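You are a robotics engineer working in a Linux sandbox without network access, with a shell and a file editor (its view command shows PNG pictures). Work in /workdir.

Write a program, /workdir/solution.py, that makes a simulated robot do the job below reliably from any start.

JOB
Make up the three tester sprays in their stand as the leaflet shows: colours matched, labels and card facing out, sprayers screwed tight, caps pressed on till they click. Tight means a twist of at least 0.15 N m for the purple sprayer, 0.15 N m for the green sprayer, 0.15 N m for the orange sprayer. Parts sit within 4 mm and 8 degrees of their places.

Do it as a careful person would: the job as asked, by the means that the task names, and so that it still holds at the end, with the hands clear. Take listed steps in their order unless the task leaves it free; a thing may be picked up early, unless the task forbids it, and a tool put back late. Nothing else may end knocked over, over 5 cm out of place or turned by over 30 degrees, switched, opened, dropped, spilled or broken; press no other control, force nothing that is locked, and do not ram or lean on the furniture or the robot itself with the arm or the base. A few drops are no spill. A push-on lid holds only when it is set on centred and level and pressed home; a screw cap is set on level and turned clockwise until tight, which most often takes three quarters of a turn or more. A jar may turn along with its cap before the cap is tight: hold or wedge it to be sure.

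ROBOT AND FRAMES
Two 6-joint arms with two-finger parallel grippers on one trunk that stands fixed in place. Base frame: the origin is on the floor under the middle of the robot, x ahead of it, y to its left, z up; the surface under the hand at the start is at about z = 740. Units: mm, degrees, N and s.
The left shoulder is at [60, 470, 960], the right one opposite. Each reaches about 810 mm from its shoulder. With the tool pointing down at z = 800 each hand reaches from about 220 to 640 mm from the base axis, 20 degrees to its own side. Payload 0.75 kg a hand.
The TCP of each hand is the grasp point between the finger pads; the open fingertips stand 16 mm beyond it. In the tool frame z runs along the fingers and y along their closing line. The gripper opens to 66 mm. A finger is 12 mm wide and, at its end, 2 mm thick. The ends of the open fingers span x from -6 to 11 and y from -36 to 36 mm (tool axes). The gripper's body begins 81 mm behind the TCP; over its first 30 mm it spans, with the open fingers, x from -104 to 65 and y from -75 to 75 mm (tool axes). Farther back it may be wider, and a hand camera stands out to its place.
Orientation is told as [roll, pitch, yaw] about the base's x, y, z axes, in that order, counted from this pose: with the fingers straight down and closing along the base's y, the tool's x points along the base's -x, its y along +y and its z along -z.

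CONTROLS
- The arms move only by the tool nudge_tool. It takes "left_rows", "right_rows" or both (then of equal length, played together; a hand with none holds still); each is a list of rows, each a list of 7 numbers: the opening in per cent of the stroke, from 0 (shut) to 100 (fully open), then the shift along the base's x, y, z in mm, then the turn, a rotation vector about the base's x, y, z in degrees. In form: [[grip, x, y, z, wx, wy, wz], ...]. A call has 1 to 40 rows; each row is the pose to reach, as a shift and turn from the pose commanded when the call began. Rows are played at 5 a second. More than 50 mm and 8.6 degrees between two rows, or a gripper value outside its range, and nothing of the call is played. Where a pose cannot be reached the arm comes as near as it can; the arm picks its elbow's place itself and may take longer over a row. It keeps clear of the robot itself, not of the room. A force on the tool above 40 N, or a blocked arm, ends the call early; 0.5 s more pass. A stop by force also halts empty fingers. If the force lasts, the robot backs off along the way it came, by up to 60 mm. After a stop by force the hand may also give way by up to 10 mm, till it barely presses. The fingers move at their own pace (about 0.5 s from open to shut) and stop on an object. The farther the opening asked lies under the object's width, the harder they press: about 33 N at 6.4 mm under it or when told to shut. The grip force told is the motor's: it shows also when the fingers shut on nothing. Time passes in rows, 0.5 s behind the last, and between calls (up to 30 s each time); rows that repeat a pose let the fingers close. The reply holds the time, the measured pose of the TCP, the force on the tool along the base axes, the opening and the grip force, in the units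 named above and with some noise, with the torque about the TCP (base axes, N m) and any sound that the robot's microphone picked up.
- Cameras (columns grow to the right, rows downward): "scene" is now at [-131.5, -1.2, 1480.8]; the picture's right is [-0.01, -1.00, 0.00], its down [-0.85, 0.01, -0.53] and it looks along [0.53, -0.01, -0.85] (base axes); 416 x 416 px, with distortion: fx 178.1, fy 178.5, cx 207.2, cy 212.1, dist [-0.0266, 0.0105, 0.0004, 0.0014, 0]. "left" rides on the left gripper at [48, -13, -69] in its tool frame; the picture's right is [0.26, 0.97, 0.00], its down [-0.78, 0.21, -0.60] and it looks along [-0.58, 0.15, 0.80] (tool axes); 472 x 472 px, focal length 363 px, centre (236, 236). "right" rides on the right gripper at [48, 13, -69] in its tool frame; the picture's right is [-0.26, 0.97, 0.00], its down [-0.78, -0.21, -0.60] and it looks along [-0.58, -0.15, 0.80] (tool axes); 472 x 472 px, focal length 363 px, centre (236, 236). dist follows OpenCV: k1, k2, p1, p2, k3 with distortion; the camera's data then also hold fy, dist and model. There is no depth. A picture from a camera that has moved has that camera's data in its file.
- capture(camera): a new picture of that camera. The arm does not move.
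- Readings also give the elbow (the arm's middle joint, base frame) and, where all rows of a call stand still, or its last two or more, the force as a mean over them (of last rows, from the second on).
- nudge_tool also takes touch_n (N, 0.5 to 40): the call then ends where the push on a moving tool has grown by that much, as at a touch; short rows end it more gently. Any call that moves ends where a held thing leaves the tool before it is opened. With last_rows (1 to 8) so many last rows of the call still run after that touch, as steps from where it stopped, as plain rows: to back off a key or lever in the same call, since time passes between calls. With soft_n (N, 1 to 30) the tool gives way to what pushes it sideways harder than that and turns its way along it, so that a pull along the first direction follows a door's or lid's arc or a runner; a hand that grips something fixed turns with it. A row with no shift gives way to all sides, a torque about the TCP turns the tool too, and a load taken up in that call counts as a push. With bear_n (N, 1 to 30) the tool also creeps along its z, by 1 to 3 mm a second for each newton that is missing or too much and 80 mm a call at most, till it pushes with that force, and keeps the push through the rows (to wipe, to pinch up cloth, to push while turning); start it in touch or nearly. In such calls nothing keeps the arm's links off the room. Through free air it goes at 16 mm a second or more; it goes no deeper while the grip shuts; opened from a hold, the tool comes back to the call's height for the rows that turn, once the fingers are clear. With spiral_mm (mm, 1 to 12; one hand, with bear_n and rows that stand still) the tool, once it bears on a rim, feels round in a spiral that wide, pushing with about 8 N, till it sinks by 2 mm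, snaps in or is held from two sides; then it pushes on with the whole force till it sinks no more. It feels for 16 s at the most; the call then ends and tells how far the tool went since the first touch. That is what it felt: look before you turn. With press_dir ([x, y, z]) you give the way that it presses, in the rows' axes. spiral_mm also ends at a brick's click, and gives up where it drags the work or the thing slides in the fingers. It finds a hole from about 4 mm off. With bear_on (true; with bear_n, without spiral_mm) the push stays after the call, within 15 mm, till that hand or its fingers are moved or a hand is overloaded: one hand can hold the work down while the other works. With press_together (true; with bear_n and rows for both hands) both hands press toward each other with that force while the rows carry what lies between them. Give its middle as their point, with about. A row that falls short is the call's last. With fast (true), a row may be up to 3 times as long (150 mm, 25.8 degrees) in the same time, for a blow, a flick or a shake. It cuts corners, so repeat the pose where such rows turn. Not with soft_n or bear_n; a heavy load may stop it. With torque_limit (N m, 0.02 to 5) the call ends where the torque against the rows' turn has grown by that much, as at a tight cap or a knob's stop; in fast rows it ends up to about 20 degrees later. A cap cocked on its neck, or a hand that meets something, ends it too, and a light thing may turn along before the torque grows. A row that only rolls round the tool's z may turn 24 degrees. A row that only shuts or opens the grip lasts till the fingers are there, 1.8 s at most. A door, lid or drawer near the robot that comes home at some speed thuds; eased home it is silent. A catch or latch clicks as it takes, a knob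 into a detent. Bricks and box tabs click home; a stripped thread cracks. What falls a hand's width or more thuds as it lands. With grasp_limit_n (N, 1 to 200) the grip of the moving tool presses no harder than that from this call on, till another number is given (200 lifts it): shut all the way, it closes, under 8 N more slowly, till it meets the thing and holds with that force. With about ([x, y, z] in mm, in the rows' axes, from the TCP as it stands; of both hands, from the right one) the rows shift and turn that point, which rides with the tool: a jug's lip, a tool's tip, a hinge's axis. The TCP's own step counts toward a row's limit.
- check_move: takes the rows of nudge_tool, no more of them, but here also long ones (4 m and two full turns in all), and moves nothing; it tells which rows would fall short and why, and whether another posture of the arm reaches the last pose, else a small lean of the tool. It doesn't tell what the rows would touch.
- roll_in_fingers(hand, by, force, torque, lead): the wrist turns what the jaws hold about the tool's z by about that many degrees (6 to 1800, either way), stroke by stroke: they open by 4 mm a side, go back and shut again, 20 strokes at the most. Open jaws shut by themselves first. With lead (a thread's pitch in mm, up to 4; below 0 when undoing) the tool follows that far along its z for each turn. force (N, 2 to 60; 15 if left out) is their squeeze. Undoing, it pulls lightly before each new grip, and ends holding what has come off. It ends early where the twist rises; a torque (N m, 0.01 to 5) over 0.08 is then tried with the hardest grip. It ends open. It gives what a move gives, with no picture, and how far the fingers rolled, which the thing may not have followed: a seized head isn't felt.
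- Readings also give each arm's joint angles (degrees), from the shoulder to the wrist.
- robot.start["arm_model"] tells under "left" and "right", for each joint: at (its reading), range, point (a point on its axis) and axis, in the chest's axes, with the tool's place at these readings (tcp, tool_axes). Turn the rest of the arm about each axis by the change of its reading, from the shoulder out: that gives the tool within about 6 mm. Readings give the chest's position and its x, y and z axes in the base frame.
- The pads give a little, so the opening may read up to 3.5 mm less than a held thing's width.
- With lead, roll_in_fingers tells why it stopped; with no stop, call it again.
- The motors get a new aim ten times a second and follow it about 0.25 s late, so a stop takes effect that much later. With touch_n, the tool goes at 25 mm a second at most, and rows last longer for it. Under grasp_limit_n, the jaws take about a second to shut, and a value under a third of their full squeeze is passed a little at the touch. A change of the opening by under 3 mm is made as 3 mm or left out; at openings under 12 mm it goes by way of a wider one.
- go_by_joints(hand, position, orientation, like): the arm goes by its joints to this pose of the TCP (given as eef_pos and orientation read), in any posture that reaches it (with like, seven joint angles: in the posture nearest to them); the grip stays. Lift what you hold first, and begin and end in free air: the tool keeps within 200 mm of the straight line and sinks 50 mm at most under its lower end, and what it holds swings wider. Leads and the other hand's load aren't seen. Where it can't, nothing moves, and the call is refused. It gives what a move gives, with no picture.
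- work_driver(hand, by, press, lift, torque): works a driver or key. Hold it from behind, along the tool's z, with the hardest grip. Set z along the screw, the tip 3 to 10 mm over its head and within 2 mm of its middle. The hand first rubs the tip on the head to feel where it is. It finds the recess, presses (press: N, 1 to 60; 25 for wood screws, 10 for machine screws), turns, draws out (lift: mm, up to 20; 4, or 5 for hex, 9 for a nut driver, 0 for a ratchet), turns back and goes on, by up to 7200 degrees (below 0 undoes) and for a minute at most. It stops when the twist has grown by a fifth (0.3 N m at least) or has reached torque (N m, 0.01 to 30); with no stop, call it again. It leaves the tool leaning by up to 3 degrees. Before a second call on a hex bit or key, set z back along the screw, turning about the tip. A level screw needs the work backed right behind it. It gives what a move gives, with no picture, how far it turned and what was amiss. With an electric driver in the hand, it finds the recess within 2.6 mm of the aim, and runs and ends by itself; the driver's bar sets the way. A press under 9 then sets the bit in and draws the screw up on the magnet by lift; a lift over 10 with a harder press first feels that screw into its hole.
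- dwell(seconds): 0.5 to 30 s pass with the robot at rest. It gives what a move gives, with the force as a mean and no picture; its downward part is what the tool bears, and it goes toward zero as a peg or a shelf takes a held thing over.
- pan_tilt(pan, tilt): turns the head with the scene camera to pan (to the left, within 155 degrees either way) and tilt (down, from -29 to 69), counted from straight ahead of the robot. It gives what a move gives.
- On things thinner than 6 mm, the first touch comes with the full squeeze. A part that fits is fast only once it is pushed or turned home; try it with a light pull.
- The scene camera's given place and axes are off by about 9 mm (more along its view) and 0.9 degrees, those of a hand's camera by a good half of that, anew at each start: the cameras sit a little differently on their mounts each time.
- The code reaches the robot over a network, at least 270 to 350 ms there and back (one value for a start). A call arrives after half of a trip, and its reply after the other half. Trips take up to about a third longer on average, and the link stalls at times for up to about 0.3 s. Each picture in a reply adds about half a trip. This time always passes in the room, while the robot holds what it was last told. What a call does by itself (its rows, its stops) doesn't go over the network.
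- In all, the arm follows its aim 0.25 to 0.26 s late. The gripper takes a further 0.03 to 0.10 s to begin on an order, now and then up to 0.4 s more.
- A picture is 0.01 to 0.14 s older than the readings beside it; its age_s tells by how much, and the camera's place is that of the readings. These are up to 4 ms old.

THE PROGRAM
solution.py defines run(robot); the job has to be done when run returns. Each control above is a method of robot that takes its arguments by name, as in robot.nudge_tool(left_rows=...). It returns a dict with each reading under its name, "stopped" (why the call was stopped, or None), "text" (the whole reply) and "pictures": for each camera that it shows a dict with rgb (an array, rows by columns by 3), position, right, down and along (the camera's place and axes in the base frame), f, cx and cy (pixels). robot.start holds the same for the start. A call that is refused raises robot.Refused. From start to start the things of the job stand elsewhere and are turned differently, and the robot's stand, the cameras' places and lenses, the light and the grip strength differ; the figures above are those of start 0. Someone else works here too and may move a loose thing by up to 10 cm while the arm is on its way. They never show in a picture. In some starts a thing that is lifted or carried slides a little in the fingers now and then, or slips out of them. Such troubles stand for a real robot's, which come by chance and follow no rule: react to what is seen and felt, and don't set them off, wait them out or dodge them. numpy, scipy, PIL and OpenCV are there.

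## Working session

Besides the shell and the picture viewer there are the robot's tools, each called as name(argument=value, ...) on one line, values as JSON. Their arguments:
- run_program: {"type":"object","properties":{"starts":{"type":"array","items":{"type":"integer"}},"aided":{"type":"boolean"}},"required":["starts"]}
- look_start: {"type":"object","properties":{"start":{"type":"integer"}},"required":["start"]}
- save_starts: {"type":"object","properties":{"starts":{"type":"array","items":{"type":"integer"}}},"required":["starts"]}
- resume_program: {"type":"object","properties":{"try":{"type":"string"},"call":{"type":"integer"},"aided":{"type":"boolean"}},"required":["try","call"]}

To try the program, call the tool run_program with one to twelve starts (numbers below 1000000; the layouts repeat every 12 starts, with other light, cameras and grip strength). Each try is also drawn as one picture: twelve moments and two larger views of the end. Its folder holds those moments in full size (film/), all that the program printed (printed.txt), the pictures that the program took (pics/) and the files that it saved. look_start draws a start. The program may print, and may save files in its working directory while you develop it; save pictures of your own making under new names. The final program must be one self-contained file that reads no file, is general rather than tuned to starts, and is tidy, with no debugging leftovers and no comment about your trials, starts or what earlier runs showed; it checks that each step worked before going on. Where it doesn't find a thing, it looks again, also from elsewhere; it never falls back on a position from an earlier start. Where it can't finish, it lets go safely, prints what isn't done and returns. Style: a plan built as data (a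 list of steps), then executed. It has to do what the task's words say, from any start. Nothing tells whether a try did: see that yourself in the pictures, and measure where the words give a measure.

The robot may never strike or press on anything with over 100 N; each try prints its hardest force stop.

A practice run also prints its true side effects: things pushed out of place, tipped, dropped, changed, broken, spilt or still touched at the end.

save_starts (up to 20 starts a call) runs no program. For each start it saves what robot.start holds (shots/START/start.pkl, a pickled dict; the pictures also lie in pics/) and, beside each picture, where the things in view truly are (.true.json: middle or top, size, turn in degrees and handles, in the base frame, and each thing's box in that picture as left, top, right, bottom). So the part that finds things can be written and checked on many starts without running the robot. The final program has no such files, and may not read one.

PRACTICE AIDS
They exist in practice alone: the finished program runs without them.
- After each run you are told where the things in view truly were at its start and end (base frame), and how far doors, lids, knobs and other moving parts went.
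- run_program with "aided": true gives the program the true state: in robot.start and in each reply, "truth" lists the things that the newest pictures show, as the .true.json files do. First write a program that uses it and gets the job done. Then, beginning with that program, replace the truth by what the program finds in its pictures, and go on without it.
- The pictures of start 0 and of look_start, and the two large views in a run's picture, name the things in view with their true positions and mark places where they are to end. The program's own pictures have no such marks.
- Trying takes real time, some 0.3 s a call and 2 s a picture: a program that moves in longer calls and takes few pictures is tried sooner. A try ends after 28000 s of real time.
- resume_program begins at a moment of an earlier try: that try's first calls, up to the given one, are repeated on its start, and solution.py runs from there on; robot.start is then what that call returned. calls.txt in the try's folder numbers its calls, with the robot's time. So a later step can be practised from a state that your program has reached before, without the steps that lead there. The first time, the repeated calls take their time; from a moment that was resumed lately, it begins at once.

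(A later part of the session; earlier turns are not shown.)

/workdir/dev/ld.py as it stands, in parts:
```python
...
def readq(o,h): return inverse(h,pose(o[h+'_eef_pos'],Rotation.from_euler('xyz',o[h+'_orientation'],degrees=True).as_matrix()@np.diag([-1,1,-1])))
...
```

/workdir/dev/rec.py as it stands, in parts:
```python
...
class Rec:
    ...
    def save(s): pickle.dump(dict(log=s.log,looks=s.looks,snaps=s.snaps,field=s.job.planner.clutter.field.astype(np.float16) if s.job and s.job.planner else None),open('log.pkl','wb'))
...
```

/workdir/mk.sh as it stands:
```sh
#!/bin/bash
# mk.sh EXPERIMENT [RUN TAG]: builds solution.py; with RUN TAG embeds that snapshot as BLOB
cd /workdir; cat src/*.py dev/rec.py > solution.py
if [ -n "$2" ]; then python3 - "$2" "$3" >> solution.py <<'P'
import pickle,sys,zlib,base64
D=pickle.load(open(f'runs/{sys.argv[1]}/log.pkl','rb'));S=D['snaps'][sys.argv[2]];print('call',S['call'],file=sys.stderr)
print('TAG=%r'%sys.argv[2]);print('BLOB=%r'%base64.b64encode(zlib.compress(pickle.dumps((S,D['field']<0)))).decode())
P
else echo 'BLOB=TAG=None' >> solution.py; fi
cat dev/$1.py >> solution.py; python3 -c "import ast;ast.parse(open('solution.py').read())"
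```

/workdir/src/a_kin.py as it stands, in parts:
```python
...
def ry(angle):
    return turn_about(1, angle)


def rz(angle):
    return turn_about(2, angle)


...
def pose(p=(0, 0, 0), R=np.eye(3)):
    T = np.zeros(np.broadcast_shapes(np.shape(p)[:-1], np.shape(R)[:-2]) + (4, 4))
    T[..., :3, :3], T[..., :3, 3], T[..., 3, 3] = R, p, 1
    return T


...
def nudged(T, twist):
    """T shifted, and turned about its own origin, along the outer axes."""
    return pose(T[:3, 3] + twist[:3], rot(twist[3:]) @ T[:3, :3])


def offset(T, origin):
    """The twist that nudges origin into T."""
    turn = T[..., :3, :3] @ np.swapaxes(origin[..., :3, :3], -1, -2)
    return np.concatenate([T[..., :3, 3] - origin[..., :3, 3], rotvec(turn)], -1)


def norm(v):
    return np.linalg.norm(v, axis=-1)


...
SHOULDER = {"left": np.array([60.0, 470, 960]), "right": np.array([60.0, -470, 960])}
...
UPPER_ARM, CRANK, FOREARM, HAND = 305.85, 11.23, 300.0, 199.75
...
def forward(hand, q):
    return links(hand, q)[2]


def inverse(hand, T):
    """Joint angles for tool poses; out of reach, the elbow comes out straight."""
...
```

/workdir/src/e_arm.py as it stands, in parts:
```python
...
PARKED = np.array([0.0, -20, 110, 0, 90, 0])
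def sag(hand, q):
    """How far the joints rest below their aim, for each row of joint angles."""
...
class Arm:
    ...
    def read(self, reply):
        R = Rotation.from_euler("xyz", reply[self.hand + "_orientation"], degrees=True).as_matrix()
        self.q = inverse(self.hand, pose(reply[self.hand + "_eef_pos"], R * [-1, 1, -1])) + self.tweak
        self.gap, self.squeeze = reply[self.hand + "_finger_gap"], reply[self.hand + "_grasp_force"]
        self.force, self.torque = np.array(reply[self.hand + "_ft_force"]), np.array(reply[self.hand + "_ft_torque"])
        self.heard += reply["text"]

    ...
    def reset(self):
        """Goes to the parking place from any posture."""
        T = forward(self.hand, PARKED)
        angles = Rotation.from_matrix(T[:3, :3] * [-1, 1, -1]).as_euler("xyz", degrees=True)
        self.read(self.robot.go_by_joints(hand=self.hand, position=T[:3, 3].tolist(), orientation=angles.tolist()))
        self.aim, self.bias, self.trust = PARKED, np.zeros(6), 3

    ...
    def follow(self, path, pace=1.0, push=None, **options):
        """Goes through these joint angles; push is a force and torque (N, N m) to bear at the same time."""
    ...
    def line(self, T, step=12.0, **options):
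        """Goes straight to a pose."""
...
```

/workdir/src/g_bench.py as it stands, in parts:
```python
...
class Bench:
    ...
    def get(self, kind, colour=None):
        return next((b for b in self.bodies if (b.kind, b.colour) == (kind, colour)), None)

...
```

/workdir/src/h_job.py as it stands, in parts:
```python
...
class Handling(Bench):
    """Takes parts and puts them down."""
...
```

View /workdir/m.png

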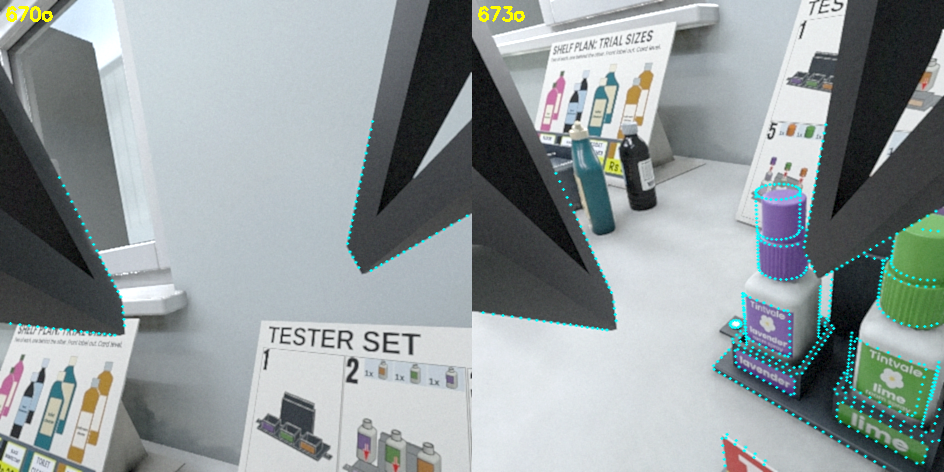

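```bash
cd /workdir && python3 - <<'P'
exec(open('dev/ld.py').read())
np.set_printoptions(precision=1)
D=pickle.load(open('runs/014_start24/log.pkl','rb'));L=D['log']
for h,s,rng in(('left','cap0',range(590,613)),('right','cap1',range(650,673))):
  S=D['snaps'][s];A=forward(h,S['arms'][h]['aim'])
  for i in rng:
    n,k,o,t=L[i-550]
    if h+'_rows' in k:
        A=nudged(A,np.array(k[h+'_rows'][-1][1:]));q=readq(o,h);a=inverse(h,A)
        print(i,len(k[h+'_rows']),'q',q,'aim-q-sag',a-q-sag(h,q),'pos',offset(A,forward(h,q))[:3],o[h+'_ft_force'],'reach %.0f'%norm(A[:3,3]-HAND*A[:3,2]-SHOULDER[h]))
P
```

```text
592 4 q [-41.6  41.1  48.1  -3.8  59.7   3.3] aim-q-sag [ 0.   0.6 -0.  -0.1 -0.   0. ] pos [ 1.4 -1.5 13.5] [-4.2, 3.0, -0.5] reach 576
594 6 q [-41.6  42.3  55.7  -4.6  51.2   4.2] aim-q-sag [ 0.1  1.2 -0.1  0.3  0.4 -0.3] pos [2.9 0.2 7. ] [-0.5, -0.6, 1.1] reach 562
596 6 q [-41.6  42.3  55.8  -4.5  51.3   4.2] aim-q-sag [-0.1  0.1  0.   0.1 -0.1 -0.2] pos [ 1.8 -3.  19.5] [-0.7, 0.5, -1.1] reach 562
597 4 q [-41.6  48.5  49.3  -4.3  51.8   3.7] aim-q-sag [-0.2  1.1 -0.9  0.4  0.4 -0.6] pos [ 3.  -4.2 14.2] [-3.9, 3.3, -0.3] reach 575
598 2 q [-41.6  48.6  49.1  -4.3  51.7   3.7] aim-q-sag [-0.1  1.  -0.9  0.5  0.6 -0.6] pos [ 3.6 -2.8 14.7] [-3.4, 3.3, 0.2] reach 575
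599 2 q [-41.6  48.6  47.8  -4.4  52.9   3.8] aim-q-sag [-0.2  0.5  0.4  0.6 -0.5 -0.7] pos [ 2.6 -2.6 14.1] [-4.3, 3.5, -0.7] reach 576
600 2 q [-41.6  48.7  48.8  -4.1  52.2   3.7] aim-q-sag [-0.4 -0.4  0.5  0.4 -0.2 -0.6] pos [-0.4 -4.7 22.3] [3.6, -3.5, -0.1] reach 574
601 2 q [-41.6  48.7  49.8  -4.   50.8   3.6] aim-q-sag [-0.4  1.1  0.2 -0.   0.2 -0.3] pos [-1.6 -4.3  6.4] [1.2, -0.5, 2.5] reach 573
602 2 q [-41.6  49.1  49.   -4.   51.6   3.5] aim-q-sag [-0.4  1.5  0.5 -0.1  0.1  0.3] pos [-2.8 -4.  -0. ] [-1.8, 2.2, 6.1] reach 573
603 2 q [-41.6  48.6  50.   -4.2  51.5   3.8] aim-q-sag [-0.2  1.1  0.9  0.2  0.3 -0.1] pos [-2.4 -0.8  1.5] [3.7, -3.2, 7.7] reach 571
604 2 q [-41.6  49.   49.7  -3.9  50.7   3.8] aim-q-sag [-0.3  3.3  0.7  0.3  1.5 -0.6] pos [ -7.2   2.4 -24.1] [0.1, 0.6, 17.3] reach 572
605 4 q [-41.6  49.3  48.7  -4.   52.3   3.2] aim-q-sag [-0.   2.   2.2  0.1  0.6 -0.1] pos [ -6.3   5.1 -17.9] [-0.4, 0.3, 12.5] reach 571
606 3 q [-41.7  48.7  49.9  -4.2  51.6   3.8] aim-q-sag [-0.   3.4  2.4  0.3  1.4  0. ] pos [-10.2   9.7 -36.7] [4.3, -4.4, 20.7] reach 568
607 4 q [-41.6  49.4  48.6  -4.1  52.2   3.7] aim-q-sag [ 0.1  5.2  3.3  0.5  1.2 -0.6] pos [-13.9  15.5 -62.2] [-3.0, 1.5, 29.0] reach 569
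608 5 q [-41.6  49.   49.4  -4.2  51.7   3.5] aim-q-sag [-0.4  4.6  3.9  0.5  2.2 -0.4] pos [-21.8  14.1 -61.2] [8.7, -6.9, 31.5] reach 567
609 5 q [-41.9  48.7  49.7  -3.3  52.2   3.3] aim-q-sag [-0.1  5.7  4.1 -0.1  2.   0.4] pos [-22.2  17.8 -73.8] [5.1, -4.7, 33.5] reach 566
610 6 q [-41.6  47.8  45.6  -4.   56.1   3.6] aim-q-sag [ 0.2 -0.8 -0.8  0.   0.4 -0.1] pos [ 4.8 -1.1 35.2] [-0.4, -0.2, -1.5] reach 581
611 3 q [-41.6  47.7  45.5  -4.2  56.1   3.6] aim-q-sag [-0.1  0.2  0.1  0.4 -0.  -0.2] pos [ 1.8 -1.8 18.3] [0.7, -1.3, 0.1] reach 580
612 22 q [ -0.2 -19.4 109.2   0.3  90.3   0. ] aim-q-sag [ 0.  -0.6  1.  -0.1 -0.3 -0.3] pos [-2.4 -0.1  2.4] [2.0, 0.5, 1.7] reach 396
652 4 q [39.1 35.8 59.   2.9 55.3 -7.6] aim-q-sag [ 0.2 -0.8  1.1 -0.4 -0.4  0.2] pos [-1.1  0.5 21.1] [3.8, 3.1, 0.3] reach 553
654 5 q [39.4 36.6 65.8  3.  47.4 -8.2] aim-q-sag [ 0.2  0.9  0.4 -0.1 -0.1 -0.3] pos [0.1 2.5 6.3] [1.7, 0.3, 1.3] reach 539
656 6 q [39.4 36.8 65.9  2.8 47.4 -8. ] aim-q-sag [-0.2 -0.  -0.3  0.3  0.2 -0.2] pos [ 4.   1.9 20.7] [-0.1, 1.4, -0.8] reach 540
657 4 q [39.7 42.  61.4  2.7 46.7 -7.4] aim-q-sag [ 0.1  0.8 -0.5  0.3 -0.3 -0.1] pos [ 3.7  5.2 14.2] [-2.4, -2.4, -0.9] reach 551
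658 2 q [39.7 42.2 62.1  3.1 45.7 -7.9] aim-q-sag [-0.5  0.9  0.5  0.  -0.3 -0.4] pos [ 5.2 -2.7  6.9] [0.3, 0.6, 1.1] reach 547
659 2 q [39.7 42.1 62.3  2.9 45.5 -8. ] aim-q-sag [-0.5  0.   0.7 -0.1  0.3 -0.3] pos [ 3.9 -4.1 13.6] [3.2, 3.3, 4.1] reach 546
660 2 q [39.7 42.3 62.3  2.7 45.5 -7.4] aim-q-sag [-0.5  2.1  0.2  0.   0.7 -0.2] pos [ 2.5 -4.6 -6.8] [-3.0, -0.9, 8.7] reach 547
661 2 q [39.7 42.2 62.1  3.1 46.2 -8. ] aim-q-sag [-0.5  1.5  0.9 -0.   0.5 -0.3] pos [ 1.4 -5.4 -3.5] [-0.6, 0.3, 7.8] reach 546
662 3 q [39.7 41.9 62.7  3.2 45.9 -8. ] aim-q-sag [-0.3  2.5  1.7 -0.5  1.2  0.4] pos [ -4.5  -9.9 -21.9] [3.3, 2.7, 14.9] reach 543
663 3 q [39.7 42.4 62.   3.  46.  -7.6] aim-q-sag [-0.3  4.5  1.9 -0.3  1.5 -0. ] pos [ -8.8 -12.8 -45.1] [-0.9, -0.5, 23.5] reach 544
664 4 q [39.6 41.7 63.2  3.  45.7 -8. ] aim-q-sag [-0.4  4.3  2.2 -0.3  2.1 -0.3] pos [-11.1 -14.9 -45.4] [6.0, 5.7, 25.6] reach 541
665 4 q [39.8 41.8 63.1  2.8 45.5 -7.5] aim-q-sag [-0.1  6.7  1.8 -0.1  2.7 -0.1] pos [-17.3 -15.3 -68.8] [-0.4, -0.5, 31.3] reach 542
666 5 q [39.6 42.1 62.5  3.1 45.7 -8.2] aim-q-sag [-0.4  7.1  2.8 -0.2  3.  -0.1] pos [-20.8 -22.6 -80. ] [5.2, 3.5, 38.9] reach 541
667 6 q [39.9 40.6 45.8  2.  50.7 -6.7] aim-q-sag [-0.3 -0.8 12.6  0.5 -0.1 -0.5] pos [-25.2 -23.5 -61.8] [-0.1, -0.4, -1.2] reach 557
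668 4 q [39.9 50.8 15.7  1.7 59.5 -6.1] aim-q-sag [ -0.2 -10.1  29.9   0.4  -8.7  -0.6] pos [-22.5 -20.8 -62.1] [0.7, 0.0, 0.9] reach 580
669 18 q [40.  51.  14.8  1.7 60.  -6.1] aim-q-sag [ 19.7 -20.6  73.6  -0.6  -8.3   4.2] pos [-285.   -19.8 -245.5] [-1.6, 0.0, 0.3] reach 475
671 25 q [40.  51.7 15.1  1.5 59.1 -6. ] aim-q-sag [  7.4 -23.   55.7  -1.5 -14.1   0.3] pos [-127.7  -10.8  -97.7] [2.4, 1.4, -0.6] reach 527
672 20 q [50.2 29.8 79.5 -1.  43.5 -4.1] aim-q-sag [ 9.7  5.6 11.3  2.5  1.8  2.3] pos [-121.8   -4.6 -104.8] [2.8, 3.4, -0.1] reach 468
```

```bash
cd /workdir && python3 - <<'P'
import pickle,glob
for f in sorted(glob.glob('runs/0*/log.pkl')):
    D=pickle.load(open(f,'rb'));L=D['log'] if isinstance(D,dict) else D
    print(f,[(i,o['heard']) for i,(n,k,o,t) in enumerate(L) if 'heard' in o],[(i,o['stopped']) for i,(n,k,o,t) in enumerate(L) if o.get('stopped')])
P
cat > dev/e8.py <<'P'
def resync(arm,r):
    aim=arm.q+sag(arm.hand,arm.q);T=forward(arm.hand,aim)
    angles = Rotation.from_matrix(T[:3, :3] * [-1, 1, -1]).as_euler("xyz", degrees=True)
    q0=arm.q.copy();t=r.clock;like=list(r.log[-1][2][arm.hand+'_joint angles'])
    try: o=r.go_by_joints(hand=arm.hand,position=T[:3,3].tolist(),orientation=angles.tolist(),like=like)
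    except r.Refused as e: print('refused',e);return
    arm.read(o);arm.aim=aim;arm.bias=np.zeros(6);arm.trust=3
    print('resync moved',offset(forward(arm.hand,arm.q),forward(arm.hand,q0)),'dt %.1f'%(r.clock-t),o['stopped'],arm.force)
def run(robot):
  r=Rec(robot)
  try:
    j=r.job=Handling(r);a=j.arms['right'];a.reset()
    R=rz(10)@ry(170)
    def go(z,**k):
        T=pose([330,-470,z],R)
        try: a.line(T,**k)
        except Trouble as e: print(e)
        print(z,'err',offset(a.T,T),a.force)
    a.follow([a.angles(pose([330,-470,900],R))]);go(850);resync(a,r);go(790);resync(a,r);go(770);resync(a,r);go(765);resync(a,r);go(790)
    go(735,pace=0.3);resync(a,r);go(790);go(770)
    go(700,touch_n=5);print('after stop',offset(a.T,pose([330,-470,740],R)));go(790);go(800);resync(a,r);go(820);go(790)
    go(700,touch_n=5);resync(a,r);go(790);go(800)
    a.follow([PARKED]);print(a.q)
  except Exception: traceback.print_exc(file=__import__('sys').stdout)
  finally: r.save()
P
./mk.sh e8
```

```text
Traceback (most recent call last):
  File "<stdin>", line 4, in <module>
ValueError: too many values to unpack (expected 4)
```

run_program(starts=[24], aided=true)

```text
start 24: the program ran to its end; ended at 34 s after 23 calls; force stops 0; side effects: none; picture: runs/015_start24/film.png
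truly, at the start (base frame, mm): lavender tester bottle middle [491.0, 128.0, 786.0], turned -134.0 degrees; lime tester bottle middle [613.0, 231.0, 786.0], turned 11.0 degrees; green scent cartridge middle [434.0, -247.0, 762.0], turned 145.0 degrees; sandal tester bottle middle [399.0, 222.0, 786.0], turned 84.0 degrees; orange scent cartridge middle [649.0, 50.0, 762.0], turned -148.0 degrees; tester card middle [449.0, -60.0, 772.0], turned -90.0 degrees; purple sprayer middle [381.0, -147.0, 756.0], turned -90.0 degrees; purple spray cap middle [428.0, 46.0, 752.0], turned -85.0 degrees; green sprayer middle [507.0, -419.0, 756.0], turned 109.0 degrees; green spray cap middle [332.0, 37.0, 752.0], turned 60.0 degrees; orange sprayer middle [481.0, -164.0, 756.0], turned -145.0 degrees; orange spray cap middle [311.0, -34.0, 752.0], turned -178.0 degrees; trial floor cleaner bottle middle [465.0, 360.0, 813.0], turned -55.0 degrees; trial bathroom cleaner bottle middle [545.0, 360.0, 813.0], turned 80.0 degrees
truly, at the end (base frame, mm): lavender tester bottle middle [491.0, 128.0, 786.0], turned -134.0 degrees; lime tester bottle middle [613.0, 231.0, 786.0], turned 11.0 degrees; green scent cartridge middle [434.0, -247.0, 762.0], turned 145.0 degrees; sandal tester bottle middle [399.0, 222.0, 786.0], turned 84.0 degrees; orange scent cartridge middle [649.0, 50.0, 762.0], turned -148.0 degrees; tester card middle [449.0, -60.0, 772.0], turned -90.0 degrees; purple sprayer middle [381.0, -147.0, 756.0], turned -90.0 degrees; purple spray cap middle [428.0, 46.0, 752.0], turned -85.0 degrees; green sprayer middle [507.0, -419.0, 756.0], turned 109.0 degrees; green spray cap middle [332.0, 37.0, 752.0], turned 60.0 degrees; orange sprayer middle [481.0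, -164.0, 756.0], turned -145.0 degrees; orange spray cap middle [311.0, -34.0, 752.0], turned -178.0 degrees; trial floor cleaner bottle middle [465.0, 360.0, 813.0], turned -55.0 degrees; trial bathroom cleaner bottle middle [545.0, 360.0, 813.0], turned 80.0 degrees
850 err [-1.3  0.4  0.1  0.1  0.1  0.1] [-0.5  0.5  0.5]
resync moved [-0.8 -0.3 -1.2 -0.1  0.3  0.1] dt 1.0 None [-0.2 -0.8 -0.5]
790 err [ 0.1 -0.6  0.3 -0.2  0.2  0.3] [ 0.6 -0.5  1.2]
resync moved [-1.  -0.6 -0.6 -0.1  0.2 -0. ] dt 1.1 None [-0.4 -0.6  0.2]
770 err [-0.9  0.1  0.7  0.1  0.2  0.1] [-0.8 -0.9  1.6]
resync moved [-1.1 -0.4 -0.9 -0.2  0.3  0.1] dt 1.1 None [ 0.3 -0.1 -0.6]
765 err [-0.7 -0.5 -0.4 -0.1  0.3  0.2] [-1.5  0.7  1.3]
resync moved [ 0.6  0.1 -0.2  0.  -0.1 -0.2] dt 1.1 None [ 0.8  0.  -0.2]
790 err [-0.5  0.  -0.2  0.1  0.2 -0.4] [-0.8 -1.  -1.7]
the right arm cannot reach there
735 err [-0.5  0.  54.8  0.1  0.2 -0.4] [-0.8 -1.  -1.7]
resync moved [ 0.4 -0.8  0.4 -0.2 -0.   0.1] dt 1.1 None [ 0.1  0.  -0.6]
790 err [ 0.  -0.7  0.2 -0.1  0.1 -0.2] [-0.1 -0.4 -0.4]
770 err [-0.5 -0.7 -0.1 -0.2 -0.  -0.1] [0.5 0.6 1.7]
the right arm cannot reach there
700 err [-0.5 -0.7 69.9 -0.2 -0.  -0.1] [0.5 0.6 1.7]
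after stop [-0.5 -0.7 29.9 -0.2 -0.  -0.1]
790 err [-1.1  0.3 -1.   0.1  0.1 -0.2] [-0.2 -0.7 -1.3]
800 err [-1.5  0.7  0.2  0.1  0.   0.3] [-0.5  0.6 -1.1]
resync moved [ 0.4 -1.   0.  -0.2 -0.   0.1] dt 1.1 None [ 0.   0.5 -0.8]
820 err [-1.4  1.  -0.2  0.1  0.1  0.6] [ 0.   0.  -1.2]
790 err [-0.2 -0.4  1.  -0.3 -0.2  0.2] [0.2 1.1 1.1]
the right arm cannot reach there
700 err [-0.2 -0.4 91.  -0.3 -0.2  0.2] [0.2 1.1 1.1]
resync moved [-0.4 -0.7 -0.8 -0.1  0.2 -0. ] dt 1.1 None [ 0.  -0.5 -0.3]
790 err [ 0.1 -0.6  0.4 -0.2 -0.1 -0.2] [-0.9  0.4  0.5]
800 err [-1.4 -0.3 -0.3 -0.   0.1  0.5] [-0.7  0.8 -2.3]
[ -0.2 -20.  110.1   0.1  89.7  -0.4]
```

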